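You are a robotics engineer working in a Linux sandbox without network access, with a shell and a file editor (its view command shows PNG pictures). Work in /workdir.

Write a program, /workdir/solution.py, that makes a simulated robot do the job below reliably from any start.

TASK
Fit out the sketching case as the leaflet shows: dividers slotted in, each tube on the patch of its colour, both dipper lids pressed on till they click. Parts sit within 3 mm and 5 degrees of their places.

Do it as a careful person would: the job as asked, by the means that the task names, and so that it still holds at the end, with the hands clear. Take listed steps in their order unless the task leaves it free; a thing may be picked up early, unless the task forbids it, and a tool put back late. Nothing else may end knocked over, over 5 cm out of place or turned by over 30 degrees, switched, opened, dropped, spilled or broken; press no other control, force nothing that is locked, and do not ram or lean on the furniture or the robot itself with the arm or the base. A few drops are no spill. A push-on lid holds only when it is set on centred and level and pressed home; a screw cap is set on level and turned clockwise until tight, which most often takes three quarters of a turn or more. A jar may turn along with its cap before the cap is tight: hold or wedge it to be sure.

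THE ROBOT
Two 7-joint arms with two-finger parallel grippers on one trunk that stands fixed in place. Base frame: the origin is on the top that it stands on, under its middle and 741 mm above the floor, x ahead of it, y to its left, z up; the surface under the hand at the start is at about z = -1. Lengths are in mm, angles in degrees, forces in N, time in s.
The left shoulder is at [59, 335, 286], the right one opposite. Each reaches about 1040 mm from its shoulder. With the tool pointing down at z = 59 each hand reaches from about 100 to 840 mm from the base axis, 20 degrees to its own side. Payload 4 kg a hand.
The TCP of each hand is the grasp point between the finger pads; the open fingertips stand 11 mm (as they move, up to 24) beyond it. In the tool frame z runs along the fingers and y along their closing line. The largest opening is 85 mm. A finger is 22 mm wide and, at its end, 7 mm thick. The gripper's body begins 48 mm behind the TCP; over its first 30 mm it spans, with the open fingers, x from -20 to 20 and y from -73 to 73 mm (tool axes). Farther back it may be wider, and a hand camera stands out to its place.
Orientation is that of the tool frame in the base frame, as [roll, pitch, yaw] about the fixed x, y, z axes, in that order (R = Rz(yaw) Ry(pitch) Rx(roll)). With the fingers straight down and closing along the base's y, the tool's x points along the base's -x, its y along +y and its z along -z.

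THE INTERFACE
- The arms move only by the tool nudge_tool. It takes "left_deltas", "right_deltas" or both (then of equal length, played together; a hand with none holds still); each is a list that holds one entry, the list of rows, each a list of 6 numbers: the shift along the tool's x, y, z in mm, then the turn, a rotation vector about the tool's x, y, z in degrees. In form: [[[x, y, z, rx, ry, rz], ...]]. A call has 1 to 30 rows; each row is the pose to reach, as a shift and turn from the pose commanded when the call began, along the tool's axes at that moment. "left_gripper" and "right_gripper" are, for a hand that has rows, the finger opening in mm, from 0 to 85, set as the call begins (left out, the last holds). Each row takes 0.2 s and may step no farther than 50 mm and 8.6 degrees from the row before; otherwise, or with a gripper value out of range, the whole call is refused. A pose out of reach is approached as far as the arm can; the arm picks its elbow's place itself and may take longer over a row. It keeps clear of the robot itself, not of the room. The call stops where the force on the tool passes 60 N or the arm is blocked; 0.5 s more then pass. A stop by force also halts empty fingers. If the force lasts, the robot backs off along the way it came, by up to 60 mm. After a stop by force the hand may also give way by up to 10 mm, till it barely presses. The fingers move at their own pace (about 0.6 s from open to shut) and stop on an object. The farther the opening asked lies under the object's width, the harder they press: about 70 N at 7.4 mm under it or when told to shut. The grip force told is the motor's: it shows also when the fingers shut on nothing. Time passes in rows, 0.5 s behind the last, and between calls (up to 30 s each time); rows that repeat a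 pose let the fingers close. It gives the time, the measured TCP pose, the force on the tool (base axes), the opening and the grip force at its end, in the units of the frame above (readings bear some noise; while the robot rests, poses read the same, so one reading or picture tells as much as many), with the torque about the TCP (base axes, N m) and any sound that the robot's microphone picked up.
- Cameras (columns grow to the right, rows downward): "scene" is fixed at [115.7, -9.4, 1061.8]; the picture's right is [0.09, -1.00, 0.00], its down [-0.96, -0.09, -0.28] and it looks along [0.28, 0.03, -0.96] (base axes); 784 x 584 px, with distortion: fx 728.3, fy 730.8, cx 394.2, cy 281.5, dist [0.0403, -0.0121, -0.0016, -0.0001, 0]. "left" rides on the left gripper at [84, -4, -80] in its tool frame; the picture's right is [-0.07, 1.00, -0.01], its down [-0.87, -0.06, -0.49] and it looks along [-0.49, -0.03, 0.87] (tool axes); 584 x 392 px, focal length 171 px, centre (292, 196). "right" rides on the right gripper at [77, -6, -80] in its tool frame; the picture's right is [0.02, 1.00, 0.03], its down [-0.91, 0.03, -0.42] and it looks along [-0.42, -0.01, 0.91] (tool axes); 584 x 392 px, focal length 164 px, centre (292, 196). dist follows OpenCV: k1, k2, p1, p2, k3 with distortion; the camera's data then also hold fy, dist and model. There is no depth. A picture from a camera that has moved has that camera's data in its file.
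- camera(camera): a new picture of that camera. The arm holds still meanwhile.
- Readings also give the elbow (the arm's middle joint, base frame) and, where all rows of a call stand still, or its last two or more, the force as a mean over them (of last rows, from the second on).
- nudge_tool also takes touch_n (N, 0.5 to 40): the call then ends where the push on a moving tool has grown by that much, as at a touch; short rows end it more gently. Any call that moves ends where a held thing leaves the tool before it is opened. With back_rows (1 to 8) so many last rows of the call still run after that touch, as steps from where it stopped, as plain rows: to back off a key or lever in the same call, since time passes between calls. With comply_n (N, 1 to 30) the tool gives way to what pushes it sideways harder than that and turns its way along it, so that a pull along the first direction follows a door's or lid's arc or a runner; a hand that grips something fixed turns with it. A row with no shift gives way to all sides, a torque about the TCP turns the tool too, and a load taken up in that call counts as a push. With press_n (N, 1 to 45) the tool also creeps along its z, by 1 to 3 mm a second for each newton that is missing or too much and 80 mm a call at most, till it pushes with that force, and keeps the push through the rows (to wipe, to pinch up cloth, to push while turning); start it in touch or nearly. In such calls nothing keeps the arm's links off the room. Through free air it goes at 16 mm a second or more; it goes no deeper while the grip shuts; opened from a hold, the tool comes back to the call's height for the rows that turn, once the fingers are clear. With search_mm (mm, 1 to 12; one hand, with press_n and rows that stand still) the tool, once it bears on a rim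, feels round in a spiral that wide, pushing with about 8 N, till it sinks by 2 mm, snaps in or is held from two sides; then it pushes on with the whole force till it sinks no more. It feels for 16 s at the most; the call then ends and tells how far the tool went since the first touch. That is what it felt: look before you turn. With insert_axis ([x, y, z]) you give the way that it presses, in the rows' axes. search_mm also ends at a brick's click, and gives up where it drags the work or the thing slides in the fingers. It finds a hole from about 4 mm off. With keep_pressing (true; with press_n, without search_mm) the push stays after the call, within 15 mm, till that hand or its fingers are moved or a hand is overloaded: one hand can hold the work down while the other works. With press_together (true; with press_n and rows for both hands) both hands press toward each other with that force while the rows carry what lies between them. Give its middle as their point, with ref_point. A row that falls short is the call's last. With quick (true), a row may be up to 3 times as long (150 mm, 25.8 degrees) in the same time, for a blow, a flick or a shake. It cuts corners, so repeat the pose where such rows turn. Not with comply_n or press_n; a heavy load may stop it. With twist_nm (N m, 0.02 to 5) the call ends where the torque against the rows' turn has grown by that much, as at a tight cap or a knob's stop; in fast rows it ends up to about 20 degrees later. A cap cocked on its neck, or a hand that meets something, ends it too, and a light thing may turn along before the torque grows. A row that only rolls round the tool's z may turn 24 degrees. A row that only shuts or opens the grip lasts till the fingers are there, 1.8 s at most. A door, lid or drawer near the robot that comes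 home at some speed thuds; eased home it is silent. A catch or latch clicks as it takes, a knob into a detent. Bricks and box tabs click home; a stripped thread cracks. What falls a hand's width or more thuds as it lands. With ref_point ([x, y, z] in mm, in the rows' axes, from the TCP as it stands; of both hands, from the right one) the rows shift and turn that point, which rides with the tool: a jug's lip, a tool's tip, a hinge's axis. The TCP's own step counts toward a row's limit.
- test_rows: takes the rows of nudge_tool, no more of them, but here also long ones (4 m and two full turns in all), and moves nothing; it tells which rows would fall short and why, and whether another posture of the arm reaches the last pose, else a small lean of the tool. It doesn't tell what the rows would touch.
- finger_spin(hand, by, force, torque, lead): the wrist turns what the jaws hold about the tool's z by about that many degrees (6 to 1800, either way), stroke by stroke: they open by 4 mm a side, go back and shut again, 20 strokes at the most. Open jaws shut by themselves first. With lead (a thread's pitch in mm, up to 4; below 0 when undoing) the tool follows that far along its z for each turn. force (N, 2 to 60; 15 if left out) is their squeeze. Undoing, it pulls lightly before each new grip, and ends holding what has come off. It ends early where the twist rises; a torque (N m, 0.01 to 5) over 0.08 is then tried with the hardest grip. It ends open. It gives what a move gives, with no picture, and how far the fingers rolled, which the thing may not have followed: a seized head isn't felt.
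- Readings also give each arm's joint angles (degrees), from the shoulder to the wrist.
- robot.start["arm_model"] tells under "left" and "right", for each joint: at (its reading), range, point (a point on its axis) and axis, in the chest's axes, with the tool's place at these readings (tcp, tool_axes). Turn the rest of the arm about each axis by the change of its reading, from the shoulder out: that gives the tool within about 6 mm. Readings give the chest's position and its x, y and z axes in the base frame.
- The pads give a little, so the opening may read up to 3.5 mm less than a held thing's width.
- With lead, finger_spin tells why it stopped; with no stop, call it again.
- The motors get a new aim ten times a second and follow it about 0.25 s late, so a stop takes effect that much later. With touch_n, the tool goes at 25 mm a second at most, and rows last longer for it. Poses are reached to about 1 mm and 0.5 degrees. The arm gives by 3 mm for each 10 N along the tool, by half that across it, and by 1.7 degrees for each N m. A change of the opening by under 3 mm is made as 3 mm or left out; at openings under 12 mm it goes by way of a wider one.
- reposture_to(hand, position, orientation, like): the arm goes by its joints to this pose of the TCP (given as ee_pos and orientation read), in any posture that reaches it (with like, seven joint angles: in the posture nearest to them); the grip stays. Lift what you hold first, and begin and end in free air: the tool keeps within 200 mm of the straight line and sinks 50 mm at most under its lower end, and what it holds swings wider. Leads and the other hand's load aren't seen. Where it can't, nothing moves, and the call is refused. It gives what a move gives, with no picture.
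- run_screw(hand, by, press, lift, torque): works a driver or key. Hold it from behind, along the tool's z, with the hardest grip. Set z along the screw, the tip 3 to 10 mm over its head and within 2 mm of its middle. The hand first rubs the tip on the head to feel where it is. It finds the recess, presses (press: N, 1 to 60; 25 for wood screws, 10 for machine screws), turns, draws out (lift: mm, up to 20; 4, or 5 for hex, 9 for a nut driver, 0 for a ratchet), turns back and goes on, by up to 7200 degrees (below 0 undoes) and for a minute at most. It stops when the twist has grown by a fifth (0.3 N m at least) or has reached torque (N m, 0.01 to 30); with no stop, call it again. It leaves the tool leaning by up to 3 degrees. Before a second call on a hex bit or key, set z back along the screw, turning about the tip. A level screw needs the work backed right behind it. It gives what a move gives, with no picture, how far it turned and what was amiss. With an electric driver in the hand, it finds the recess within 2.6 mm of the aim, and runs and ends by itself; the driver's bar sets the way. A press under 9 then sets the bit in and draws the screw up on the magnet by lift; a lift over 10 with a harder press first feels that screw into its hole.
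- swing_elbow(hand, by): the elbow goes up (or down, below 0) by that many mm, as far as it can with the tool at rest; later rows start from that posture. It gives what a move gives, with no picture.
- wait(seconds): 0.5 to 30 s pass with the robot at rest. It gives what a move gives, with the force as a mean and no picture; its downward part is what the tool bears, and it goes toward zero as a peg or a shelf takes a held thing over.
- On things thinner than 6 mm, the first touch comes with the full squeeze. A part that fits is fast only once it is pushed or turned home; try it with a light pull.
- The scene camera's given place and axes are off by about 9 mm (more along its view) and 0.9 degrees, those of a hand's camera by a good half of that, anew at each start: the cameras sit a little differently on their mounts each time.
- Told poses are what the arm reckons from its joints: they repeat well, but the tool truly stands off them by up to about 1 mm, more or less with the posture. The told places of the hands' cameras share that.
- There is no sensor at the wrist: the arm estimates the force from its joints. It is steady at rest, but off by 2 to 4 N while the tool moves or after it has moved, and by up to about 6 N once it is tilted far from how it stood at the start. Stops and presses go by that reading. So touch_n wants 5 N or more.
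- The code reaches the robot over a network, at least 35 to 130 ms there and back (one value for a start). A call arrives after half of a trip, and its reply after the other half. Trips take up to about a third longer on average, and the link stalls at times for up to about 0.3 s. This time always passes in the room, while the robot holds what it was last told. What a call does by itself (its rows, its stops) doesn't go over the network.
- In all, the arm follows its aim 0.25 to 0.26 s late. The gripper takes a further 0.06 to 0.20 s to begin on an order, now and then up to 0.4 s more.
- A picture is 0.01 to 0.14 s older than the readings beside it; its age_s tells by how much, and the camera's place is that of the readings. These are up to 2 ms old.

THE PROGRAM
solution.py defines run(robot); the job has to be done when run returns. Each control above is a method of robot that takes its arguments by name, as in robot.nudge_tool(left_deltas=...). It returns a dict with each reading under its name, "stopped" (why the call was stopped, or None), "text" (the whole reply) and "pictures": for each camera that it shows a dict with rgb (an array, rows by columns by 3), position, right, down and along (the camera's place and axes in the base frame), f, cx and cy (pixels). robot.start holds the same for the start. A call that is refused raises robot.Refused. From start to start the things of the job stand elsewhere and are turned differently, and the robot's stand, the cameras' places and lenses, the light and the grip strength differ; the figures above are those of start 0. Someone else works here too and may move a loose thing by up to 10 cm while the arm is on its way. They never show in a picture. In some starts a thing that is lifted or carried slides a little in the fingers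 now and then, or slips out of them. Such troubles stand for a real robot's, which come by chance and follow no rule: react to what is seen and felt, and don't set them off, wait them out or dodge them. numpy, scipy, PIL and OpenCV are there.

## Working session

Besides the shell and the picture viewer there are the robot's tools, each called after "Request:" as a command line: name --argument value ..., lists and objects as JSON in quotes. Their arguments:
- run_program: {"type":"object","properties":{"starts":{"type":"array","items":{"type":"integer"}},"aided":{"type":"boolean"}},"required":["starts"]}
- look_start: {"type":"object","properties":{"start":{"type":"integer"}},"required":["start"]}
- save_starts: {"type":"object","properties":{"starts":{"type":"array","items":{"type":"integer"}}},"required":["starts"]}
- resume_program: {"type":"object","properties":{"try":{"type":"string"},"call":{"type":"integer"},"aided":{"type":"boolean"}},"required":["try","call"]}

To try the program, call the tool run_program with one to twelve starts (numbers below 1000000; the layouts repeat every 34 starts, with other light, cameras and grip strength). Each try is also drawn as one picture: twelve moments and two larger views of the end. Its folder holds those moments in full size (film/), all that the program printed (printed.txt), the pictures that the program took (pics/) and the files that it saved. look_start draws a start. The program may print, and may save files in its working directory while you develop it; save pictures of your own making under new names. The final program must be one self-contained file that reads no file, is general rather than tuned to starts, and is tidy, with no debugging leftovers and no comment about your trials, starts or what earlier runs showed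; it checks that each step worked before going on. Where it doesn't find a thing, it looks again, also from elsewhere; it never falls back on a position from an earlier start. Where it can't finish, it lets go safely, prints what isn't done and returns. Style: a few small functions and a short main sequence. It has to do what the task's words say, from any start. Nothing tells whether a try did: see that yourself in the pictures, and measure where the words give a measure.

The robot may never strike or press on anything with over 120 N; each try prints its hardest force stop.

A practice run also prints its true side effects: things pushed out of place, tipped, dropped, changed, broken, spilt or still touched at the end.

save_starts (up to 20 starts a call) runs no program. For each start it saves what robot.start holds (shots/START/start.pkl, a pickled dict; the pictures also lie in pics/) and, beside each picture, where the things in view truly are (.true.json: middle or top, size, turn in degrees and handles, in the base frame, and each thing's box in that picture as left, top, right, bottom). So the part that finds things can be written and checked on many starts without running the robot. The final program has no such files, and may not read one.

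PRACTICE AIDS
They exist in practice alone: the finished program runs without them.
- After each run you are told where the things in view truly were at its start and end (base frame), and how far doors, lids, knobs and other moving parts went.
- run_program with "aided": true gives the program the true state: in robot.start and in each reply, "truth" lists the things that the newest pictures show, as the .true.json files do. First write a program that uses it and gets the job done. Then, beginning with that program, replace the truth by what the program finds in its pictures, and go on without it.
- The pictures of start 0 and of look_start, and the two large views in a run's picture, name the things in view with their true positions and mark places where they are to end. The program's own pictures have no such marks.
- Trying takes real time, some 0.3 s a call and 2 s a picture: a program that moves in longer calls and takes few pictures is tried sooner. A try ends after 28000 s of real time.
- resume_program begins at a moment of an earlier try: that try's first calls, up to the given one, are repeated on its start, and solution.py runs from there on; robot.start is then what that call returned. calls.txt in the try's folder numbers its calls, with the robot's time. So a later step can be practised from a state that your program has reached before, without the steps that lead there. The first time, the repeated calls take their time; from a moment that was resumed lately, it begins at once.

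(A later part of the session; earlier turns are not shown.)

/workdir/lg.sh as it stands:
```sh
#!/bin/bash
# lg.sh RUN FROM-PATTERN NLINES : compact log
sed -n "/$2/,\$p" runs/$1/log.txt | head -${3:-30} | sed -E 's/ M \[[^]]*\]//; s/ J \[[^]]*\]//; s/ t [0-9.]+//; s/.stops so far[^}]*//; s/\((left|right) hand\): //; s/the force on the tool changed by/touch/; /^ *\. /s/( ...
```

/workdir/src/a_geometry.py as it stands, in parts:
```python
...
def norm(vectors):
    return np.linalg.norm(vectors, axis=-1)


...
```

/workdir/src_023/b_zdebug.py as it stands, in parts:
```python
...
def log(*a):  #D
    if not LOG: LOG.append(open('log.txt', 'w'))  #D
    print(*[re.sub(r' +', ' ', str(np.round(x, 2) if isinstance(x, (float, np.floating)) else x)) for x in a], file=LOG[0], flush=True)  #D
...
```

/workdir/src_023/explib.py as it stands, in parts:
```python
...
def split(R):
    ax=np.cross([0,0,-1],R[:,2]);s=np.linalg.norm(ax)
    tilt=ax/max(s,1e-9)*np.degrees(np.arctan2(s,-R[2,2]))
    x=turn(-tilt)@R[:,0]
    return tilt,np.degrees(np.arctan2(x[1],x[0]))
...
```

```bash
cd /workdir && cat src/e_arm.py
```

```text
# ---------------------------------------------------------------- the arms

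WRIST = np.array([[0, 0, -310, 52], [0, 0, -255, 46], [0, 0, -205, 46], [0, 0, -160, 46], [0, 0, -110, 40],
                  [45, 0, -185, 45], [92, -4, -92, 26]], float)  # balls round the wrist and camera: x, y, z, radius
LINK_RADII = 62, 61, 60, 59, 60, 68, 56, 52, 50, 49, 52  # from the shoulder to the wrist
MAST = np.array([[0, 0, 10, 55], [30, 0, 70, 60], *([20 - z / 4, 0, z, 45] for z in range(130, 900, 50))])
JOINT_STIFFNESS, TOOL_GIVE = 1.28e6, .3  # N mm per radian, mm per N
FINGER = Shape([('black', [(x, y, z) for x in (-half, half) for y, z in outline]) for half, outline in (
    (11, [(0, 0), (7, 0), (7, -37), (0, -37)]), (7, [(7.1, -.5), (11.5, -4), (13.5, -8), (14, -30)]),
    (15, [(14.1, -30), (33, -42), (7, -42)]))])


def pointing_down(azimuth, lean=0.):
    """The tool's attitude with its camera on the side of that azimuth, leaning toward the camera."""
    return turn(z=azimuth) @ turn(y=-lean) @ turn(x=180)


def finger_points(opening, finger=FINGER.points):
    """Points on the outside of the fingers and their links, in the tool's frame."""
    knuckle = box([-15, 15], [61.5 + .14 * opening], [-63, -72])
    points = np.r_[finger + [0, opening / 2, fingertip(opening)], knuckle]
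    return np.r_[points, points * [1, -1, 1]]


def gap(balls, others):
    return (norm(balls[:, None, :3] - others[:, :3]) - balls[:, None, 3] - others[:, 3]).min()


def clearance(thing, balls):
    return (thing.distance(balls[:, :3]) - balls[:, 3]).min()


class Arm:
    """One arm: its readings, its model, and moves that keep clear of the room and of the other arm."""

    def __init__(self, robot, name):
        self.robot, self.name, self.side, self.lens = robot, name, 1 if name == 'left' else -1, Lens()
        self.model = {key: np.array(value, float) for key, value in robot.start['arm_model'][name].items()}
        self.chest = np.array(robot.start['chest position'])
        self.shoulder = self.chest + self.model['point'][0]
        self.column = np.array([[*self.shoulder[:2], z, 50] for z in range(0, 300, 35)])
        self.room = self.clutter = self.partner = self.held = None
        self.clicked = False
        self.read(robot.start)

    def read(self, reply):
        def own(key):
            return np.array(reply[f'{self.name}_{key}'], float)
        self.pose = shift(*own('ee_pos'))
        self.pose[:3, :3] = Rotation.from_euler('xyz', own('orientation'), degrees=True).as_matrix()
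        self.joints, self.force, self.torque = own('joint angles'), own('contact_force'), own('ft_torque')
        self.opening, self.squeeze = float(own('width')), float(own('finger_force'))
        self.stopped = reply['stopped']
        self.clicked |= 'snap' in reply.get('heard', '')
        trace(self, reply)  #D

    def hand(self):
        return Thing(gripper(round(self.opening)), self.pose)

    def view_from(self, reply):
        return View(reply['pictures'][self.name], self.lens, self.hand())

    def picture(self):
        reply = self.robot.camera(camera=self.name)
        view = self.view_from(reply); record(self, view, reply); return view  #D
        return self.view_from(reply)

    def chain(self, joints):
        """The tool's pose, and a point on each joint's axis with its direction."""
        pose, points, axes = shift(*self.chest), [], []
        for point, axis, angle in zip(self.model['point'], self.model['axis'], joints - self.model['at']):
            points.append(moved(pose, point))
            axes.append(pose[:3, :3] @ axis)
            pose = pose @ about(point, axis * angle)
        tool = shift(*self.model['tcp'])
        tool[:3, :3] = self.model['tool_axes'].T
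        return pose @ tool, np.array(points), np.array(axes)

    def solve(self, pose, joints):
        """Joint angles near the given ones that reach the pose well inside their ranges, or None."""
        mobility = np.array([1, 1, .2, 1, .7, 1, 1])
        for _ in range(20):
            tool, points, axes = self.chain(joints)
            error = np.r_[pose[:3, 3] - tool[:3, 3], 300 * np.radians(rotvec(pose @ inverse(tool)))]
            if norm(error) < .5:
                joints = wrap(joints)
                low, high = self.model['range'].T
                return joints if (joints > low + [4, 4, 4, 16, 4, 4, 4]).all() and (joints < high - 4).all() else None
            jacobian = np.r_[np.cross(axes, tool[:3, 3] - points).T, 300 * axes.T] * mobility
            step = jacobian.T @ np.linalg.solve(jacobian @ jacobian.T + 50 * np.eye(6), error)
            joints = joints + np.degrees(mobility * step) * min(1, .5 / abs(step).max())
        return None

    def balls(self, joints, opening=None):
        """Balls that cover the arm's links, and balls that cover the hand and what it holds."""
        tool, points, _ = self.chain(joints)
        links = np.c_[np.r_[np.linspace(points[1], points[3], 8)[2:-1], np.linspace(points[3], points[5], 6)], LINK_RADII]
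        fine = finger_points(opening or self.opening, FINGER.corners)
        if self.held:
            fine = np.r_[fine, moved(self.held.pose, self.held.shape.corners)]
        return links, np.c_[moved(tool, np.r_[WRIST[:, :3], fine]), np.r_[WRIST[:, 3], np.zeros(len(fine))]]

    def clearances(self, joints, opening=None):
        """The free space round the links and round the hand."""
        robot = np.vstack([*self.partner.balls(self.partner.joints), self.partner.column, MAST])
        links, hand = self.balls(joints, opening)
        return (min(clearance(self.room, links), gap(links, robot) - 12),
                min(clearance(self.room, hand), gap(hand, np.r_[robot, self.column]) - 12,
                    clearance(self.clutter, hand[:len(WRIST)]) + 15))

    def postures(self, pose, margin, opening=None):
        """Joint angles that reach the pose with that much free space round the hand, the best first."""
        azimuth = heading(moved(pose, WRIST[0, :3]) - self.shoulder)
        upright = turn(*swing(pose[:3, 2], -UP)) @ pose
        roll, cramped = self.side * wrap(azimuth - heading(upright[:, 0])), []
        for twist in (0, 15, -20, 35, -40, 55):
            joints = self.solve(pose, np.array([-self.side * azimuth - .8 * twist, 35, twist, 100, 0, 45, roll]))
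            if joints is not None:
                links, hand = self.clearances(joints, opening)
                if hand < margin:
                    return
                if links > 28:
                    yield joints
                elif links > 5:
                    cramped.append((-links, joints))
        yield from (joints for _, joints in cheapest(cramped))

    def posture(self, pose, margin=15, opening=None):
        return next(self.postures(pose, margin, opening), None)

    def is_near(self, point):
        """Whether the arm has reach to spare for working straight down on a point."""
        return norm((point - self.shoulder)[:2]) < 640

    def reaches(self, pose):
        """Whether the arm can come straight down to a pose."""
        return all(self.posture(shift(z=rise) @ pose) is not None for rise in (0, 55))

    def way_is_free(self, *stops):
        def free_space(joints):
            return np.r_[self.clearances(joints), clearance(self.clutter, self.balls(joints)[1])]
        needed = np.minimum(np.minimum(free_space(stops[0]), free_space(stops[-1])) - 2, [25, 15, 5])
        return all((free_space(joints) > needed).all() for a, b in zip(stops, stops[1:])
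                   for joints in np.linspace(a, b, int(abs(b - a).max() / 6) + 3))

    def raised(self, joints):
        higher = self.solve(shift(z=90) @ self.chain(joints)[0], joints)
        return joints if higher is None else higher

    def routes(self, goal):
        """Ways to a posture: the direct one, from above, by places over the middle of the work, by random detours."""
        yield [goal]
        up, over = self.raised(self.joints), self.raised(goal)
        yield from ([(up + over) / 2, goal], [up, over, goal])
        for place in ((0, 60, 170), (-60, -120, 170), (-60, 0, 260), (-60, 120, 380), (0, -150, 380)):
            point = moved(self.room.pose, place)
            hub = self.posture(shift(*point) @ pointing_down(heading(point - self.shoulder)))
            if hub is not None:
                first, last = np.r_[hub[:6], self.joints[6]], np.r_[hub[:6], goal[6]]
                yield from ([(first + last) / 2, goal], [first, last, goal], [up, first, last, over, goal])
        chance, (low, high) = np.random.default_rng(0), self.model['range'].T
        for spread in np.linspace(3, 25, 80):
            stop = self.joints + chance.uniform(0, 1, 7) * (goal - self.joints) + chance.normal(0, spread, 7)
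            yield [np.clip(stop, low + 8, high - 8), goal]

    def visit(self, pose, margin=15):
        """Go through free air to a pose; tells whether there was a way."""
        for joints in itertools.islice(self.postures(pose, margin), 3):
            if abs(joints - self.joints).max() < 12 and self.way_is_free(self.joints, joints):
                self.move(pose)
                return True
            free = (route for route in self.routes(joints) if self.way_is_free(self.joints, *route))
            for route in itertools.islice(free, 3):
                if all(self.reposture(pose if stop is joints else self.chain(stop)[0], stop) for stop in route):
                    return True
        return False

    def travel(self, pose, margin=15):
        if not self.visit(pose, margin):
            raise Trouble('the arm has no free way there')

    def reposture(self, pose, joints):
        """Go by the joints to a pose; tells whether the robot agreed to."""
        angles = Rotation.from_matrix(pose[:3, :3]).as_euler('xyz', degrees=True)
        try:
            self.read(self.robot.reposture_to(hand=self.name, position=pose[:3, 3].tolist(),
                                              orientation=angles.tolist(), like=joints.tolist()))
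        except self.robot.Refused:
            log('refused', joints.round(), moved(inverse(self.room.pose), pose[:3, 3]).round(), np.round(self.clearances(joints)))  #D
            return False
        if self.stopped:
            raise Trouble(self.stopped)
        return True

    def play(self, rows, **options):
        self.read(self.robot.nudge_tool(**{self.name + '_deltas': [np.array(rows).tolist()]}, **options))

    def feel(self, *poses, speed=200., **options):
        """Go straight through the poses, as far as the tool gets."""
        rows = []
        for start, goal in zip((self.pose, *poses), poses):
            step = difference(start, goal)
            count = min(int(max(norm(step[:3]) / (.2 * speed), norm(step[3:]) / 8)) + 1, 29 // len(poses))
            rows += [difference(self.pose, nudged(start, step * (k + 1) / count)) for k in range(count)]
        self.play(rows + rows[-1:], **options)
        if not self.held and 'left the tool' in (self.stopped or ''):  # the fingers had only borne on something
            self.feel(poses[-1], speed=speed, **options)

    def move(self, *poses, **options):
        """Go straight through the poses, to the end."""
        self.feel(*poses, **options)
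        if self.stopped or norm(difference(self.pose, poses[-1])[:3]) > 15:
            raise Trouble(self.stopped or 'the arm fell short')

    def bear(self, force):
        """Push down by about that much more, aiming so that the arm's give doesn't shove the tool sideways."""
        tool, points, axes = self.chain(self.joints)
        levers = np.cross(axes, tool[:3, 3] - points)
        self.feel(shift(*-force * (levers[:, 2] @ levers / JOINT_STIFFNESS + TOOL_GIVE * UP)) @ self.pose, speed=15)

    def grip(self, opening):
        self.play(np.zeros((1, 6)), **{self.name + '_gripper': float(np.clip(opening, 0, 85))})

    def look(self, target, distance, azimuth, lean=0., spread=(0, 30, -30, 60, -60, 100, -100, 140, -140)):
        """A picture of a point from about that side, as a list that is empty if no such pose is in reach."""
        for extra in spread:
            pose = shift(*target) @ pointing_down(azimuth + extra, lean) @ shift(.17 * distance - 80, 0, 80 - distance)
            if self.visit(pose, 20):
                return [self.picture()]
        return []
```

```bash
cd /workdir && ./lg.sh 027_start19 " \. 231 " 140 210 | grep -v "^ \. " ; cat t38.py; python3 t38.py '027_*' | cut -c1-220
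```

```text
examined [-8. 34.5 33. ] [235, 237, 239, 241] short divider [-7.5 23.4 33.5] yaw 90.2 tilt [ -0.1 -22.1] support 0.33 true [-33. -5. -21.] tilt 0
examined [-59. 1.5 33. ] [244, 246, 248, 250] short divider [-56.4 5. 11.7] yaw -89.7 tilt [ -0.2 -10.3] support 0.36 true [-82. -24. 0.] tilt 0
examined [-60.5 63. 33. ] [254, 256, 258, 260] short divider [-53. 57.7 9.7] yaw 90.3 tilt [-1.1 12.3] support 0.30 true [-79. 29. 2.] tilt 0
plan left 47.09 22.56 tilt 2.26
seen short divider [-62.4 1.6 7.4] yaw -89.8 tilt [ 0.3 -90.2] support 0.17 moved [ 3.29 -6.76 -3.16 79.98 0.24 -0.53] [0.14 0.19] last 0.01 3
TROUBLE short divider it is no longer there
==== retry call 269 cpu 147.36 MB 318
changes [26.]
examined [-56.36 4.97 11.74] [275, 277, 279, 281] short divider [-49.2 -5.8 25.2] yaw 90.6 tilt [-1.3 10.5] support 0.48 true [-76. 20. -13.] tilt 0
plan left 53.27 19.89 tilt 10.58
plan right 34.25 14.89 tilt 10.58
seen short divider [-52.1 -5.7 11.3] yaw 90.1 tilt [-0.3 9.1] support 0.42 moved [ 0.41 0.28 -14.21 -1.36 -0.94 -0.34] [0.18 0.38] last 0.57 3
TROUBLE short divider it lies otherwise than it did
==== retry call 306 cpu 190.58 MB 318
TROUBLE short divider neither hand can take it
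==== retry call 309 cpu 204.52 MB 318
TROUBLE short divider neither hand can take it
==== retry call 311 cpu 218.7 MB 318
TROUBLE short divider neither hand can take it
==== retry call 313 cpu 232.82 MB 318
TROUBLE short divider neither hand can take it
==== retry call 315 cpu 247.08 MB 318
TROUBLE short divider neither hand can take it
==== retry call 317 cpu 261.35 MB 318
import glob,re
for f in sorted(glob.glob('runs/0[12]*/log.txt')):
    L=open(f).read().split('\n')
    for i,l in enumerate(L):
        m=re.match(r'seen short divider \[ *(\S+) +(\S+)',l)
        if m and float(m[2])>345:
            out=[]
            for x in L[i-2:i+9]:
                g=re.search(r'az +\S+ \[ *(\S+) .*F \[ *(\S+) +(\S+) +(\S+) *\] M.* w (\S+)',x)
                if g: out.append('%.0f/%.0f'%(float(g[3]),float(g[4])));lean=g[1]
                if x.startswith('gripped'): out.append('G'+x[22:]+' lean '+lean)
            print(f[5:-8].replace('_start','/'),m[2],*out)
014/1 356.8 2/-1 1/-0 1/0 3/1 G0.02 73.3 lean 0.2 0/0 1/-1
014/6 379.3 -1/0 -1/0 -0/2 -2/2 G0.07 29.1 lean 14. 0/1 -1/0
014/8 360.9 1/-1 0/0 0/1 1/0 G-0.13 32.4 lean 0.4 0/0 0/0
018/1 357. 2/-1 1/0 2/2 3/2 G0.01 73.3 lean 0.2 1/0 1/-0
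018/12 357.4 -1/0 0/-0 0/0 0/-0 G-0.09 44.2 lean -0.3 -1/1 0/0
018/26 369.7 1/0 1/0 1/0 -0/0 G0.16 63.9 lean 8. 1/-2 1/-1
018/3 373.7 1/-0 0/-0 0/2 0/2 G0.21 48.6 lean 8.7 -2/-0 0/0
018/5 379.5 0/0 1/-0 1/1 2/1 G-0.12 82.4 lean 11.3 1/0 1/-1
018/8 360.5 1/0 -0/1 -0/1 -0/0 G-0.14 33.3 lean 0.8 -1/-1 -1/0
019/1 356.9 1/0 2/1 3/-1 4/-0 G0.01 73.3 lean 0.6 3/-1 2/-2
019/15 380.7 2/-0 2/1 1/-1 4/1 G0.06 39.7 lean 13.7 0/-3 1/-1
019/26 369.6 2/-0 2/-0 0/0 0/0 G0.18 63.0 lean 8.1 1/-2 0/-2
019/3 374. -0/1 1/-1 -0/2 -0/1 G0.24 48.5 lean 11.3 1/-1 -0/-1
022/1 356.6 3/-1 2/0 3/0 6/-0 G0.01 73.5 lean 0.5 1/-2 2/0
022/10 358.5 1/-1 -1/-1 -0/0 3/-1 G-0.23 76.6 lean -0.5 1/0 0/-2
022/12 357.6 0/-1 1/0 -0/-1 -0/-0 G-0.11 44.5 lean 0.2 -0/-0 1/-0
022/14 354.1 1/1 1/3 2/3 3/3 G-0.06 79.4 lean -0.9 1/-1 0/-0
022/15 381. 2/-1 0/2 1/-1 2/-0 G0.05 39.8 lean 14.4 0/-1 1/-1
022/2 378.2 2/0 2/0 0/2 -0/2 2/3 G0.09 35.3 lean 11.2 1/2 1/1
022/20 379.3 -0/2 -0/-0 2/2 3/1 G-0.03 47.1 lean 13.9 1/-2 -0/-2
022/21 354.9 -2/-1 -1/-1 -0/0 -0/-0 G-0.08 78.6 lean -0.2 -0/-1 -2/-1
022/23 360.2 -0/-2 1/-2 2/-3 6/-3 G0.28 18.3 lean 3.4 2/-3 2/-4
022/32 377.5 0/-0 1/0 0/-1 -1/2 G-0.0 58.6 lean 13.3 0/-0 1/-1
022/5 379.4 -1/2 0/2 -0/2 1/2 G-0.11 82.4 lean 14.4 -0/0 -0/0
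023/0 363.7 -0/2 1/-0 2/0 0/1
023/11 367.2 0/0 0/0 0/-1 1/-0 0/-1 G0.29 28.4 lean 7.3 3/-2 -0/-2
023/4 362.1 1/-2 1/-1 2/-0 2/-0 G-0.04 77.3 lean 4.2 2/-2 2/-1
023/6 379.1 -0/1 0/1 0/1 2/2 G0.09 28.8 lean 13.8 1/-0 1/-1
023/7 364.3 -8/0 -17/10 -0/2 2/0 0/1
023/9 363.9 -1/-1 -1/-1 -1/-0 -2/0 -1/-0 G-0.15 51.8 lean 4.3 -1/-1 -1/-1
025/0 367. -0/-0 1/1 3/-1 -0/0
025/19 377.8 1/-0 2/-0 2/1 -1/-0 G0.09 78.7 lean 15.7 2/-0 0/-3
025/24 380.3 -2/-2 -2/1 -1/1 1/3 G0.44 65.5 lean 16.47 2/1 0/-3
025/33 375.3 -0/-1 0/-2 -0/-0 2/1 G-0.08 82.9 lean 14.8 1/1 0/-2
025/7 364.4 1/1 -0/1 -0/0 1/1 G0.24 80.7 lean 15.49 2/1 0/2
025/9 362.6 -2/1 -1/0 -2/1 -0/2 G0.25 52.0 lean 16. -2/1 -2/-0
027/0 368.6 -1/1 -1/1 -2/2 0/2 4/3 G0.91 66.2 lean 19. 4/-14 -3/-7 1/4
027/0 369.1 -1/1 1/1 -2/2 -0/3 G0.51 66.3 lean 18.6 -2/-14 -5/8 1/2 1/2
027/0 369.1 -1/0 1/0 0/2 -2/2 G0.21 65.6 lean 19.9 -0/2 1/2
027/13 371.3 0/-0 0/-0 0/-1 -1/1 2/2 G0.17 52.7 lean 15.5 1/-0 1/-2
027/19 378.1 2/-0 2/-0 0/0 1/1 -1/4 G0.91 78.6 lean 18.1 -2/-18 4/-3 1/-1
027/24 381.2 -1/-1 -1/-1 -1/0 2/-0 G0.04 65.9 lean 15.79 0/0 -0/-2
027/28 360. 2/-1 2/-1 2/-1 2/1 G-0.23 67.2 lean 15.9 -0/-0 -0/-0
027/9 362.6 -0/2 -1/2 -2/3 0/3 G0.24 51.3 lean 15.6 -1/3 -2/-0
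```

```bash
cd /workdir && cat src/d_search.py
```

```text
# ---------------------------------------------------------------- finding parts

GRID = 1.5


def edge_field(image, noise):
    """The edges of an image as two maps (cosine and sine of twice their direction), fading out at the noise."""
    gx, gy = (cv2.Sobel(image, -1, 1 - k, k, scale=.25).reshape(*image.shape[:2], -1) for k in (0, 1))
    energy = (gx * gx + gy * gy).sum(2) + noise ** 2
    return [(gx * gx - gy * gy).sum(2) / energy, 2 * (gx * gy).sum(2) / energy]


class Plans:
    """Edges and colours in level planes round a frame, as a mean over views: sharp for what lies in the plane."""
    NEARNESS = 2e-6, 2e-5  # solid angles of a square mm at which a view counts not at all, and in full

    def __init__(self, views, frame, extent):
        xs, ys = np.meshgrid(*(np.arange(-half, half, GRID) for half in extent))
        self.views, self.frame, self.points, self.made = views, frame, np.dstack([xs, ys, 0 * xs]), {}

    def maps(self, view, points, colours):
        rgb = view.shows(points)
        return edge_field(rgb, 12) + [likeness(rgb, colour) for colour in colours]

    def at(self, height, colours):
        key = round(height), *colours
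        if key not in self.made:
            points = moved(self.frame @ shift(z=height), self.points)
            coarse, total, weights = points[2::5, 2::5], 0, .05
            for view in self.views:
                rays = view.pose[:3, 3] - coarse
                seen = view.sees(coarse.reshape(-1, 3)).reshape(coarse.shape[:2])
                weight = cv2.resize(np.float32(seen * ramp(rays[..., 2] / norm(rays) ** 3, *self.NEARNESS)), points.shape[1::-1])
                total, weights = total + weight * np.array(self.maps(view, points, colours)), weights + weight
            self.made[key] = np.float32(total / weights)
        return self.made[key]


class Changes(Plans):
    """The same maps for what has come to show since earlier views from the same places."""
    NEARNESS = 0, 5e-6

    def __init__(self, earlier, views, frame, extent):
        super().__init__(views, frame, extent)
        self.earlier = {view: (old, view.rgb.mean((0, 1)) / old.rgb.mean((0, 1))) for view, old in zip(views, earlier)}

    def change(self, view, points):
        old, gain = self.earlier[view]
        return view.shows(points) - gain * old.shows(points)

    def amount(self, points):
        return sum(norm(self.change(view, points)).mean() for view in self.views)

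    def maps(self, view, points, colours):
        change, rgb = self.change(view, points), view.shows(points)
        return edge_field(change, 10) + [ramp(norm(change), 8, 30) * (.5 + .5 * likeness(rgb, colour)) for colour in colours]


def correlate(maps, filters):
    return sum(cv2.filter2D(m, -1, f, borderType=cv2.BORDER_CONSTANT) for m, f in zip(maps, filters))


def templates(shape, colours, attitude):
    """What the plan maps should show of a shape in that attitude, as one filter for each map."""
    half = int(norm(shape.corners).max() / GRID) + 6
    masks, edges = {colour: np.zeros((2 * half + 1,) * 2, np.float32) for colour in colours}, 0
    for colour, hull in zip(shape.colours, shape.hulls):
        if colour in masks:
            mask = np.zeros((2 * half + 1,) * 2, np.uint8)
            corners = np.int32(16 * (moved(attitude, hull.points)[:, :2] / GRID + half))
            mask = np.float32(cv2.fillConvexPoly(mask, cv2.convexHull(corners), 255, cv2.LINE_AA, 4)) / 255
            masks[colour], edges = np.maximum(masks[colour], mask), edges + np.array(edge_field(mask, .7))
    filters, area = list(edges / np.hypot(*edges).sum()), sum(mask.sum() ** .5 for mask in masks.values())
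    for colour, mask in masks.items():
        ring = cv2.dilate(mask, np.ones((9, 9))) - mask
        contrast = 0 if colour == 'steel' else .7
        filters.append((mask / mask.sum() - contrast * ring / ring.sum()) * mask.sum() ** .5 / area)
    return filters


def stances(kind, scale):
    """The poses over a point of the board in which a part may be laid out."""
    if kind.family in ('divider', 'brush'):
        yaws, height = ((0,), 13) if kind.family == 'divider' else ((-90, 90), 8)
        return [shift(z=height * scale) @ turn(z=yaw + skew) for yaw in yaws for skew in np.arange(-12, 12.1, 1.5)]
    return [shift(z=level * scale) @ turn(z=yaw) @ kind.rest
            for level in (TABLE, BOARD) for yaw in range(0, 360, 360 if kind.round else 15)]


def fallen_stances(kind):
    rolls = (0, 90) if kind.family == 'divider' else (0,)
    yaws = np.arange(0, 360 / len(rolls), 360 if kind.round else 350 / kind.half[0])
    return [shift(z=z) @ turn(z=yaw) @ turn(x=roll) for z in (-6, 7, 20, 33) for yaw in yaws for roll in rolls]


def sightings(kind, plans, poses):
    """Likely poses of a part, best first."""
    colours = sorted({colour for colour in kind.colours if colour})
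    best = which = 0
    for index, pose in enumerate(poses):
        top = moved(pose, kind.corners)[:, 2].max()
        maps = plans.at(top if kind.round or kind.family == 'divider' else pose[2, 3], colours)
        score = correlate(maps, templates(kind, colours, pose))
        best, which = np.maximum(score, best), np.where(score > best, index, which)
    while best.max() > .12:
        peak = np.unravel_index(best.argmax(), best.shape)
        pose = shift(*plans.points[peak]) @ poses[which[peak]]
        STATE['score'] = best[peak]  #D
        yield plans.frame @ pose
        offsets = (plans.points - plans.points[peak]) @ pose[:3, :3]
        best[(abs(offsets) < .6 * kind.half + 8).all(2)] = 0


def nearest_views(views, point, count=6):
    seeing = [view for view in views if view.sees(point + box([-12, 12], [-12, 12], [0])).all()]
    return sorted(seeing, key=lambda view: norm(view.pose[:3, 3] - point))[:count]


def settled(kind, pose, ground):
    """The pose in which a part would rest there, be it level or leaning over the board's edge."""
    pose, (low, high) = inverse(ground.pose) @ pose, ground.shape.hulls[0].points[[0, -1]]
    for step in (4, .5):
        leans = Rotation.from_rotvec(step * box(range(-8, 9), range(-8, 9), [0]), degrees=True).as_matrix()
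        points = kind.points @ (leans @ pose[:3, :3]).transpose(0, 2, 1) + pose[:3, 3]
        on_board = ((points > low) & (points < high))[..., :2].all(2)
        rises = (np.where(on_board, high[2], low[2]) - points[..., 2]).max(1)
        pose[:3, :3] = leans[rises.argmin()] @ pose[:3, :3]
        pose[2, 3] += rises.min()
    return ground.pose @ pose


def best_of(things):
    return max(things, key=lambda thing: thing.support)


def notch_contrast(kind, pose, views):
    """How much the places where a divider would have its notches differ from the wood beside them."""
    total = 0
    for view, notch in itertools.product(views, kind.notches):
        face = np.sign(moved(inverse(pose), view.pose[:3, 3])[1]) * kind.half[1]
        spots = moved(pose, notch + box([0, -5.5, 5.5], [face], [0]))
        if view.sees(spots).all():
            rgb = view.shows(spots[None])[0]
            total += norm(rgb[1:] - rgb[0]).min()
    return total


def fit_among(kind, pose, views, reaches, others, leeway=(8, 8, 6, 12, 12, 10)):
    """A fit that loses its support as far as the part would reach into other things, or be one of them."""
    part = fit(kind, pose, views, kind.fixable * leeway, reaches, others)
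    points = np.r_[moved(part.pose, kind.points), [part.position]]
    part.support *= ramp(min([thing.distance(points).min() for thing in others], default=0), -7, -2)
    part.support *= not any(thing.shape is kind and thing.distance(part.position[None]) < 1 for thing in others)
    return part


def identify(kind, pose, views, others, ground=None):
    """The best fit of a part near a pose; one that rests on the ground, else at the pose's height, is preferred."""
    def resting_near(start):
        start = settled(kind, start, ground) if ground else start
        return fit_among(kind, start, views, (4, 3, 2, 1.5), others, (8, 8, .7, .5, .5, 10))
    pivot = moved(pose, [0, 0, kind.half[2] * kind.round])
    steps = [(0, 0, 0), *box([-3.5, 3.5], [-3.5, 3.5], [0])]
    leans = [(0, 0, 0)] + [side * pose[:3, k] * min(20, 900 / kind.half[1 - k]) for k in (0, 1) for side in (-1, 1)]
    resting = resting_near(best_of(resting_near(shift(*step) @ pose) for step in steps).pose)
    leaning = [fit_among(kind, about(pivot, lean) @ pose, views, (7, 5, 3, 2), others) for lean in leans]
    free = fit_among(kind, best_of([resting] + leaning).pose, views, (3, 2, 2, 1.5), others)
    STATE['both'] = np.array([resting.support, free.support])  #D
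    ends = box([-1, 1], [0], [0]) * kind.half
    only_rolled = not kind.round and norm(moved(free.pose - resting.pose, ends)).max() < 4
    if kind.family == 'tube' and not ground:
        needed = .4
    elif only_rolled and ground:  # a slim part's roll shows poorly in its outline
        needed = .6
    else:
        needed = 1.05 if kind.half[0] > 60 else .9 if ground else .75
    part = resting if resting.support > needed * free.support else free
    if kind.family == 'divider' and ground:
        ways = [part.pose @ turn(*half_turn) for half_turn in 180 * np.eye(4)[:, :3]]
        way = max(ways, key=lambda way: notch_contrast(kind, way, views))
        part = resting_near(way) if part is resting else fit_among(kind, way, views, (3, 2, 1.5), others)
    return part


def tumbled(kind, pose, views, others):
    """The likeliest poses of a part that lies anyhow, near a pose."""
    parts = []
    for *jitter, spin, pitch, roll in np.random.default_rng(0).uniform(-1, 1, (500, 6)):
        place = pose[:3, 3] + np.multiply(jitter, [6, 8, 16])
        yaw = heading(pose[:, 0]) + 180 * (spin if kind.round else spin > 0)
        attitude = turn(z=yaw) @ turn(y=pitch * abs(pitch) * 1800 / kind.half[0] * (not kind.round)) @ turn(x=180 * roll)
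        parts.append(Thing(kind, shift(*place) @ attitude))
    for reaches, blockers, keep in (((8, 5), (), 50), ((6, 4, 3, 2), others, 3)):
        parts = [fit_among(kind, part.pose, views, reaches, blockers) for part in parts]
        parts = sorted(parts, key=lambda part: -part.support)[:keep]
    return [part.pose for part in parts]
```

```bash
cd /workdir && ./lg.sh 027_start0 " \. 205 " 560 170 | grep -v "^ \. " | grep -v "^case\|^truehold\|^====" | head -64
```

```text
SEAT short divider [-0.92 -0.36 0.19 0.43 -0.02 -0.21] support 0.77 [0.77 0.77]
trueseat short divider [-0.84 -0.52 0.04] yaw 0.26 tilt 0
plan left 11.97 20.12 tilt 16.09
seen short divider [ 24.8 368.6 13.2] yaw -179.6 tilt [ 0.3 -0. ] support 0.88 moved [ 4.25 -1.21 0.65 -0.26 -0.16 0.4 ] [0.18 0.88] last 0.87 2
gripped short divider 0.91 66.2
TROUBLE short divider it is stuck
changes [13.]
examined [-0.5 46.5 20. ] [243, 245, 247, 249] short divider [-5.2 45.6 18.3] yaw 92.7 tilt [-91. 139.7] support 0.33 true [ 25. -21. -7.] tilt 0
examined [161.5 141. 7. ] [252, 254, 256] short divider [169.7 141.9 3.7] yaw -89.6 tilt [ 1.9 -160.9] support 0.12 true [-158. -100. 8.] tilt 0
plan left 87.43 19.79 tilt 13.27
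seen short divider [-3.7 53.8 8.8] yaw 90.5 tilt [ 0.8 -8.4] support 0.12 moved [ 6.92 -0.18 10.58 -176.86 -1.67 -9.88] [0.03 0.11] last 0.18 3
TROUBLE short divider it is no longer there
changes [19.]
examined [-5.19 45.58 18.29] [270, 272, 274, 276] short divider [-14.7 57.3 21.7] yaw 91.4 tilt [-2.5 96. ] support 0.23 true [ 34. -34. -10.] tilt 0
examined [-272. 343.5 33. ] [286] short divider [-269.8 346.7 46.8] yaw 177.3 tilt [103.1 -7.6] support 0.08 true [298. -7. -33.] tilt 0
examined [-44. 49.5 33. ] [291, 293, 295, 297] short divider [-48.8 58. 12.3] yaw 89.3 tilt [ -3.5 -15.5] support 0.30 true [ 68. -38. -1.] tilt 0
found short divider [ 27.8 369.1 12.9] yaw -179.7 tilt [ 0.2 -0.2] support 0.83
 not short divider [-93.7 368. 12.9] yaw 0.4 tilt [ 0.8 -0.2] support 0.15
 not short divider [ 7.6 398.6 -13.8] yaw -0.7 tilt [-90. 1.1] support 0.07
plan left 13.32 26.46 tilt 20.18
seen short divider [ 27.6 369.1 13.2] yaw -179.7 tilt [ 0.3 -0.2] support 0.86 moved [ 0.24 -0.03 0.26 -0.16 -0.04 0.04] [0.23 0.87] last 0.84 2
gripped short divider 0.51 66.3
TROUBLE short divider it is stuck
changes [18.]
examined [ -86. -445.5 -6. ] [367, 369, 371] short divider [ -82. -454.1 -19.3] yaw 179.4 tilt [ 5.7 -5. ] support 0.05 true [142. 365. 31.] tilt 0
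examined [ 157. -184.5 33. ] [375, 377, 379, 381] short divider [ 168.8 -179.6 -17.8] yaw 90.6 tilt [-94. 152.8] support 0.04 true [-135. 116. 29.] tilt 0
examined [ 2.5 45. 33. ] [385, 387, 389, 391] short divider [-6. 52.2 20.5] yaw 90.5 tilt [ -3.2 168.8] support 0.41 true [ 26. -28. -9.] tilt 0
plan left 95.85 19.79 tilt 18.7
seen short divider [-4. 51.8 19. ] yaw 89.7 tilt [ 2.2 -32.9] support 0.19 moved [ -0.37 1.69 1.81 158.21 2.36 -2.92] [0.04 0.18] last 0.13 3
TROUBLE short divider it is no longer there
changes [22.]
examined [-6. 52.18 20.47] [405, 407, 409, 411] short divider [-5.8 57.4 18.1] yaw 91.9 tilt [ 4.2 -11.9] support 0.34 true [ 25. -33. -7.] tilt 0
examined [ 157. -165. 33.] [415, 417, 419, 421] short divider [ 174.4 -150.3 7.8] yaw 90.4 tilt [-0.2 23.8] support 0.05 true [-143. 87. 4.] tilt 0
examined [ 166. -105. -6.] [430, 432] short divider [ 167.7 -110.3 -5.4] yaw 87.2 tilt [ 76.9 138.9] support 0.01 true [-140. 47. 17.] tilt 0
plan left 81.19 19.79 tilt 35.77
seen short divider [-4.4 55.3 13. ] yaw 90.2 tilt [ 13.6 168.7] support 0.20 moved [ -2.44 -0.25 -5.14 -178.53 1.1 7.82] [0.17 0.55] last 0.59 3
TROUBLE short divider it is no longer there
changes [36.]
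examined [-5.84 57.39 18.13] [454, 456, 458, 460] short divider [-7.3 58.5 23.7] yaw 90.3 tilt [ -1.5 -11.8] support 0.31 true [ 26. -34. -12.] tilt 0
examined [-5. 37.5 -6. ] [464, 466, 468, 470] short divider [ 2.1 59.2 7.5] yaw 91.5 tilt [ 1.3 -79.2] support 0.12 true [ 17. -34. 4.] tilt 0
examined [163. 202.5 -6. ] [474, 476, 478] short divider [169. 195.3 3.6] yaw 90.5 tilt [-0.6 18.5] support 0.08 true [-163. -153. 8.] tilt 0
examined [-266. 343.5 33. ] [486] short divider [-268.4 335.5 46.5] yaw -2.7 tilt [ 0.7 -7. ] support 0.06 true [298. 5. -33.] tilt 0
plan left 38.12 19.79 tilt 11.91
seen short divider [-9. 57.3 6.7] yaw 89.3 tilt [ 1. 90.2] support 0.11 moved [ -0.77 5.15 -16.31 101.95 -3.62 1.58] [0.19 0.08] last 0.1 3
TROUBLE short divider it is no longer there
changes [26.]
examined [-7.34 58.53 23.7 ] [501, 503, 505, 507] short divider [-0.9 57.2 14. ] yaw 91.6 tilt [-3.8 0.6] support 0.30 true [ 20. -32. -3.] tilt 0
examined [ 167.5 -291. -6. ] [513, 515, 517] short divider [ 165.4 -295.4 -18.7] yaw -88.8 tilt [-2.6 18.2] support 0.05 true [-120. 231. 30.] tilt 0
examined [ 157. -313.5 33. ] [520, 522, 524, 526] short divider [ 149.6 -313.4 28.2] yaw -82.3 tilt [ -69.6 -128.9] support 0.01 true [-102. 247. -17.] tilt 0
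examined [ -12.5 -444. -6. ] [531, 533, 535] short divider [ -3.5 -453.5 -5.7] yaw 178.3 tilt [-88.2 3.6] support 0.01 true [ 64. 372. 17.] tilt 0
found short divider [ 28.1 368.8 13.2] yaw -179.7 tilt [ 0.5 -0.1] support 0.79
 not short divider [ 32.8 366.1 15.7] yaw -175.5 tilt [2.6 3.8] support 0.34
 not short divider [ 71.7 392.5 -6.2] yaw -177.6 tilt [-108. -1.] support 0.09
plan left 15.36 26.46 tilt 20.52
seen short divider [ 28.1 369.1 13. ] yaw -179.5 tilt [0.4 0.2] support 0.82 moved [ 0.04 -0.37 -0.15 0.13 -0.24 0.13] [0.25 0.82] last 0.82 2
gripped short divider 0.21 65.6
hold [-0.4 0.01 0.07 0.05 -0.14 -0.05] 0.8 slid [-0.42 -0.01 1.52 0.14 0.75 -0. ] 0.81 w -0.09 65.7
hold [-0.22 -0.17 -0.01 -0.01 0.04 0.05] 0.75 slid [-0.25 -0.16 -0.2 -0.01 -0.09 0.05] 0.76 w -0.09 65.7
hold [ 0.26 0.18 0.08 -0.01 -0.2 0.03] 0.74 slid [ 0.69 0.16 1.35 -0.04 0.75 0.03] 0.79 w -0.09 66.1
down short divider [-0.39 -0.04 0.48 -0. 0.07 0.08] short 0.49
SEAT short divider [-0.08 -0.2 -0.28 0.23 -0.04 -0.08] support 0.76 [0.76 0.76]
trueseat short divider [-0.49 0.22 0.07] yaw 0.28 tilt 0
plan right 32.92 30.54 tilt 26.21
seen white tube [-189.5 -357.3 2.6] yaw -80.0 tilt [-8.5 -5.3] support 0.71 moved [ 0.22 -0.42 -0.33 0.29 -0.24 0.9 ] [0.71 0.79] last 0.73 3
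```

```bash
cd /workdir && cat > t49.py <<'E'
import glob,re,numpy as np,collections
T=collections.defaultdict(list);F=collections.defaultdict(list)
for f in sorted(glob.glob('runs/0[12]*/log.txt')):
    if f[5:8]<'019': continue
    for l in open(f):
        m=re.match(r'examined \[.*?\] \[.*?\] ([a-z ]+) \[.*support (\S+) true \[(.*?)\]',l)
        if m:
            d=np.linalg.norm(np.array(m[3].split(),float))
            (T if d<8 else F)[m[1]].append(float(m[2]))
for k in sorted(set(T)|set(F)): print(k,'T',sorted(T[k]),'F',[x for x in sorted(F[k]) if x>.2])
E
python3 t49.py; cat lib.py | head -70; cat src/b_zdebug.py | head -50
```

```text
blue tube T [0.66, 0.66, 0.66, 0.72, 0.72, 0.74, 0.75] F []
brush T [0.24, 0.25, 0.26, 0.27, 0.27, 0.35, 0.36, 0.36, 0.37, 0.38, 0.38, 0.39, 0.39, 0.39, 0.4, 0.41, 0.41, 0.42, 0.42, 0.43, 0.43, 0.43, 0.43, 0.43, 0.44, 0.44, 0.44, 0.45, 0.45, 0.46, 0.46, 0.46, 0.46, 0.46, 0.46, 0.47, 0.47, 0.47, 0.48, 0.48, 0.48, 0.48, 0.49, 0.49, 0.49, 0.49, 0.49, 0.5, 0.5, 0.5, 0.5, 0.5, 0.5, 0.51, 0.51, 0.51, 0.51, 0.51, 0.51, 0.52, 0.52, 0.52, 0.52, 0.52, 0.52, 0.52, 0.53, 0.53, 0.53, 0.53, 0.54, 0.54, 0.54, 0.54, 0.55, 0.56, 0.57, 0.58, 0.58, 0.6, 0.62, 0.63] F [0.23, 0.3, 0.33, 0.33, 0.35, 0.35, 0.36, 0.4]
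dipper T [0.46, 0.47, 0.47, 0.53, 0.54, 0.54, 0.55, 0.57, 0.57, 0.57, 0.57, 0.58, 0.58, 0.58, 0.59, 0.59, 0.6, 0.6, 0.62, 0.62, 0.64, 0.65, 0.65, 0.65, 0.66, 0.69, 0.75, 0.75] F [0.21, 0.21, 0.21, 0.22, 0.23, 0.23, 0.24, 0.25, 0.25, 0.25, 0.26, 0.26, 0.27, 0.29, 0.29, 0.31, 0.33, 0.34, 0.34, 0.35, 0.4, 0.43, 0.44, 0.45, 0.46, 0.49, 0.49, 0.5, 0.5, 0.52, 0.53, 0.56, 0.62]
green tube T [0.48, 0.52, 0.53, 0.6, 0.63, 0.66, 0.67, 0.68, 0.69, 0.7, 0.71, 0.71, 0.72] F [0.21]
long divider T [0.45, 0.9] F []
red tube T [0.51, 0.53, 0.53, 0.54, 0.54, 0.55, 0.56, 0.57, 0.61, 0.62, 0.63, 0.63, 0.68, 0.7, 0.71, 0.71, 0.72, 0.72, 0.76] F []
short divider T [0.01, 0.18, 0.41, 0.41, 0.48, 0.52, 0.54, 0.57, 0.57, 0.57, 0.57, 0.58, 0.58, 0.58, 0.58, 0.58, 0.59, 0.59, 0.59, 0.59, 0.59, 0.6, 0.6, 0.6, 0.6, 0.61, 0.61, 0.61, 0.61, 0.61, 0.62, 0.63, 0.64, 0.66, 0.67, 0.69, 0.7, 0.7, 0.7, 0.7, 0.7, 0.7, 0.71, 0.71, 0.71, 0.72, 0.72, 0.72, 0.74, 0.76, 0.77, 0.77, 0.77, 0.78, 0.79, 0.8, 0.81, 0.82, 0.83, 0.83, 0.83, 0.83, 0.83, 0.84, 0.85] F [0.21, 0.23, 0.27, 0.29, 0.3, 0.3, 0.3, 0.31, 0.32, 0.33, 0.33, 0.33, 0.34, 0.34, 0.36, 0.39, 0.4, 0.4, 0.41, 0.46, 0.48, 0.48, 0.58, 0.75]
sponge T [0.0, 0.0, 0.46, 0.63, 0.64, 0.72, 0.75, 0.76, 0.79, 0.8, 0.81, 0.82, 0.83, 0.86, 0.87, 0.89] F [0.21]
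white tube T [0.19, 0.21, 0.21, 0.27, 0.6, 0.68, 0.71, 0.72, 0.75, 0.76, 0.84] F [0.25, 0.26, 0.34]
yellow tube T [0.43, 0.44, 0.47, 0.47, 0.48, 0.49, 0.49, 0.5, 0.5, 0.51, 0.51, 0.52, 0.53, 0.53, 0.54, 0.58, 0.59, 0.63, 0.68] F []
import os;os.environ["OPENBLAS_NUM_THREADS"]="1"
import pickle,glob,sys,time
from mont import mont
for f in sorted(glob.glob('/workdir/src/[a-z]_*.py')): exec(compile(open(f).read(),f,'exec'))
np.set_printoptions(suppress=True,precision=2,linewidth=200)
def data(s):
    f=sorted(glob.glob(f'/workdir/runs/0[01]*_start{s}/views.pkl'))[-1]
    D=pickle.load(open(f,'rb'));D['lens']={h:Lens() for h in ('left','right')};D['V']=[]
    for v in D['views']:
        T=shift(*v['p']);T[:3,:3]=v['R'];w=View(v,D['lens'][v['hand']],Thing(gripper(round(v['w'])),T));w.tag=v['tag'];w.hand=v['hand'];D['V'].append(w)
    return D
STARTS=[0,1,2,3,4,5,6,7,8,9,10,11,12,13,19,24]
def draw(view,things,s=2,crop=None,reach=1.5,others=(),size=None):
    pts=[]
    for t in things:
        o=Outline(t,view,reach,others)
        pts+=[(p,(0,255,0) if st>.5 and abs(off)<.7 else (0,0,255)) for p,off,st in zip(o.pixels,o.offset,o.strength)]
    x0,y0,x1,y1=0,0,584,300
    if crop:
        c=view.project(things[0].position);x0,y0=int(c[0]-crop),int(c[1]-crop);x1,y1=x0+2*crop,y0+2*crop
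    M=np.float32([[s,0,s*(.5-x0)-.5],[0,s,s*(.5-y0)-.5]])
    im=cv2.warpAffine((view.rgb*view.lens.balance).clip(0,255).astype(np.uint8)[:,:,::-1],M,(int(s*(x1-x0)),int(s*(y1-y0))),flags=cv2.INTER_CUBIC)
    for p,c in pts:
        q=np.round(M@[*p,1]).astype(int);cv2.circle(im,tuple(int(a) for a in q),1 if s>2.5 else 0,c,-1)
    return im
def plane(v,T,ra,rb,res,tick=10,gain=1.):
    A=np.arange(*ra,res);B=np.arange(*rb,res);AA,BB=np.meshgrid(A,B)
    P=moved(T,np.stack([AA,BB,0*AA],-1))
    vs=v if isinstance(v,list) else [v]
    im=np.mean([w.colours(w.project(P)) for w in vs],0)
    im=(im*gain).clip(0,255).astype(np.uint8)[:,:,::-1].copy()
    if not tick: return im
    for t in range(int(np.ceil(ra[0]/tick))*tick,int(ra[1]),tick):
        u=int(round((t-ra[0])/res));cv2.putText(im,str(t),(u-10,12),0,.35,(0,255,255))
        for t2 in range(int(np.ceil(rb[0]/tick))*tick,int(rb[1]),tick): cv2.circle(im,(u,int(round((t2-rb[0])/res))),1,(255,255,0),-1)
    for t in range(int(np.ceil(rb[0]/tick))*tick,int(rb[1]),tick):
        u=int(round((t-rb[0])/res));cv2.putText(im,str(t),(2,u+4),0,.35,(0,255,255))
    return im
def caldata(s,f='cal2.pkl'):
    D=data(s);cal=pickle.load(open('/workdir/'+f,'rb'));D['case']={};D['sc']={}
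    for h in ('left','right'):
        T,sc,m,w=cal[s,h];D['lens'][h].mount=m;D['lens'][h].balance=np.float32(np.array([185,180,170])/w);D['case'][h]=T;D['sc'][h]=sc
    D['rack'],D['loose']=('left','right') if abs(D['yaw'])<90 else ('right','left')
    return D
def dimrows(make,dims,scale,shape):
    """displacement (n,3,k) of the shape's samples per unit of each dim"""
    base=make(**dims);W=[]
    J=np.zeros((len(shape.points),3,len(dims)))
    dS=[[ (np.array(b[1],float)-np.array(a[1],float))/.01*scale for a,b in zip(base,make(**{**dims,k:dims[k]+.01}))] for k in dims]
    for i,(o,p,d) in enumerate(zip(shape.owner,shape.points,shape.along)):
        C=shape.hulls[o].points;t=(C-p)@d;on=norm(C-p-t[:,None]*d)<1e-4
        a=np.flatnonzero(on&(t<0))[0];b=np.flatnonzero(on&(t>0))[0];f=-t[a]/(t[b]-t[a])
        J[i]=np.array([s[o][a]*(1-f)+s[o][b]*f for s in dS]).T
    return J
def fitdims(make,dims,jobs,reaches,sig=2.,cal=False,fixed=()):
    """jobs: dicts with pose, scale, views, leeway, others"""
    d0=np.array(list(dims.values()),float);dims=dict(dims);K=len(dims)
    sg=np.array([1e-4 if k in fixed else sig for k in dims])
    for reach in reaches:
        H=np.diag(1/sg**2);g=-(np.array(list(dims.values()))-d0)/sg**2;back=[];per=[]
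        for j in jobs:
            sh=Shape(make(**dims),j['scale']);th=Thing(sh,j['pose']);J=dimrows(make,dims,j['scale'],sh);j['thing']=th
            O=[Outline(th,v,reach,j.get('others',())) for v in j['views']]
            A=np.vstack([np.c_[sensitivity(th.pose,o.points,o.gradients()),-sensitivity(o.view.pose,o.points,o.gradients()),(o.gradients()*(o.points-th.position)).sum(1)] for o in O])[:,:13 if cal else 6]
            B=np.vstack([np.einsum('nj,njk->nk',o.gradients()@th.pose[:3,:3],J[o.index]) for o in O])
            r=np.concatenate([o.offset for o in O]);w=np.concatenate([o.length*o.strength*(.3+.7*o.match)/(1+(o.offset/max(.3,reach/5))**2) for o in O])
            N=inverse((A.T*w)@A+np.diag(1/np.square(j['leeway'])));AB=(A.T*w)@B;Ar=(A.T*w)@r
            Hj=(B.T*w)@B-AB.T@N@AB;gj=(B.T*w)@r-AB.T@N@Ar;H+=Hj;g+=gj;back.append((N,AB,Ar));per.append(np.linalg.solve(Hj+np.diag(1/sg**2),gj));j['mad']=np.median(abs(r[w>.1]))
        dd=np.linalg.solve(H,g);dims={k:v+x for (k,v),x in zip(dims.items(),dd)}
        for j,(N,AB,Ar) in zip(jobs,back):
import pickle, time, re  #D
np.set_printoptions(suppress=True, precision=2, linewidth=250)  #D
LOG, SEEN, STATE = [], [], {}  #D
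def log(*a):  #D
    if not LOG: LOG.append(open('log.txt', 'w'))  #D
    print(*[re.sub(r' +', ' ', str(np.round(x, 2) if isinstance(x, (float, np.floating)) else x)) for x in a], file=LOG[0], flush=True)  #D
def trace(arm, reply):  #D
    STATE['reply'] = reply  #D
    if reply['t'] > 0: STATE['calls'] = STATE.get('calls', 0) + 1  #D
    known = ('left', 'right', 'chest', 'text', 'pictures', 'stopped', 'truth', 'arm_model', 'stops so', 'hardest')  #D
    extra = {k: v for k, v in reply.items() if k != 't' and not k.startswith(known)}  #D
    at = arm.pose if arm.room is None else inverse(arm.room.pose) @ arm.pose  #D
    log('   .', STATE.get('calls'), arm.name[0], 't', reply['t'], at[:3, 3], 'az', heading(at[:, 0]), swing(-UP, at[:3, 2])[:2], 'F', arm.force, 'M', arm.torque, 'w', arm.opening, arm.squeeze, 'J', arm.joints.round().astype(int), (arm.stopped or '').split('as much as')[0], extra or '')  #D
def record(arm, view, reply):  #D
    STATE['truth'] = reply.get('truth', [])  #D
    STATE['calls'] = view.number = STATE.get('calls', 0) + 1  #D
    if not arm: SEEN.append(dict(n=view.number, hand='scene', held=None, truth=[]))  #D
    else: SEEN.append(dict(n=view.number, hand=arm.name, tool=arm.pose, w=arm.opening, truth=STATE['truth'], held=arm.held and (arm.held.shape.name, arm.held.pose)))  #D
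    log('   . %d' % view.number, 'picture' if arm else 'scene')  #D
    save()  #D
def told(part, frame):  #D
    p = inverse(frame) @ part.pose  #D
    s = '%s %s yaw %.1f tilt %s support %.2f' % (part.shape.name, p[:3, 3].round(1), heading(p[:, 0]), swing(UP, p[:3, 2])[:2].round(1), part.support)  #D
    return s  #D
def dump(bench, name):  #D
    log('====', name, 'call', STATE['calls'], 'cpu', time.process_time(), 'MB', __import__('resource').getrusage(0).ru_maxrss // 1024)  #D
    STATE['bench'] = bench  #D
    STATE.setdefault('moments', {})[STATE['calls']] = dict(case=bench.case.pose, loose=[(p.shape.name, p.pose) for p in bench.loose], found=[s.found for s in bench.seats], lost={k.name: p.pose for k, p in bench.lost.items()})  #D
    save()  #D
def save():  #D
    bench = STATE.get('bench')  #D
    if bench: start = bench.arms[0].robot.start  #D
    if bench: pickle.dump(dict(seen=SEEN, moments=STATE['moments'], model=start['arm_model'], chest=start['chest position'], scale=bench.scale, board=bench.board, case=bench.case.pose, lens={a.name: (a.lens.mount, a.lens.balance) for a in bench.arms}), open('state.pkl', 'wb'))  #D
def true_one(kind, pose):  #D
    near = [t for t in STATE['truth'] if all(w in t['name'] for w in kind.name.split()) and 'centre' in t]  #D
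    return min(near, key=lambda t: norm(t['centre'] - pose[:3, 3]), default=None)  #D
def true_hold(arm, pose):  #D
    t = true_one(arm.held.shape, pose)  #D
    if t: log('truehold', arm.held.shape.name, (t['centre'] - pose[:3, 3]) @ arm.pose[:3, :3], 'tilt', t.get('tilt'), norm(swing(pose[:3, 2], UP)))  #D
def true_seat(bench, seat):  #D
    pose = bench.case.pose @ seat.pose; t = true_one(seat.kind, pose)  #D
    if t: log('trueseat', seat.kind.name, (t['centre'] - pose[:3, 3]) @ pose[:3, :3], 'yaw', (t.get('yaw', 0) - heading(pose[:, 0]) + 45) % 90 - 45, 'tilt', t.get('tilt'))  #D
def true_miss(part):  #D
    t = true_one(part.shape, part.pose)  #D
    return t and 'true %s tilt %s' % ((t['centre'] - part.position).round(), t.get('tilt'))  #D
def sabotage(bench, arm, stops): pass  #D
```

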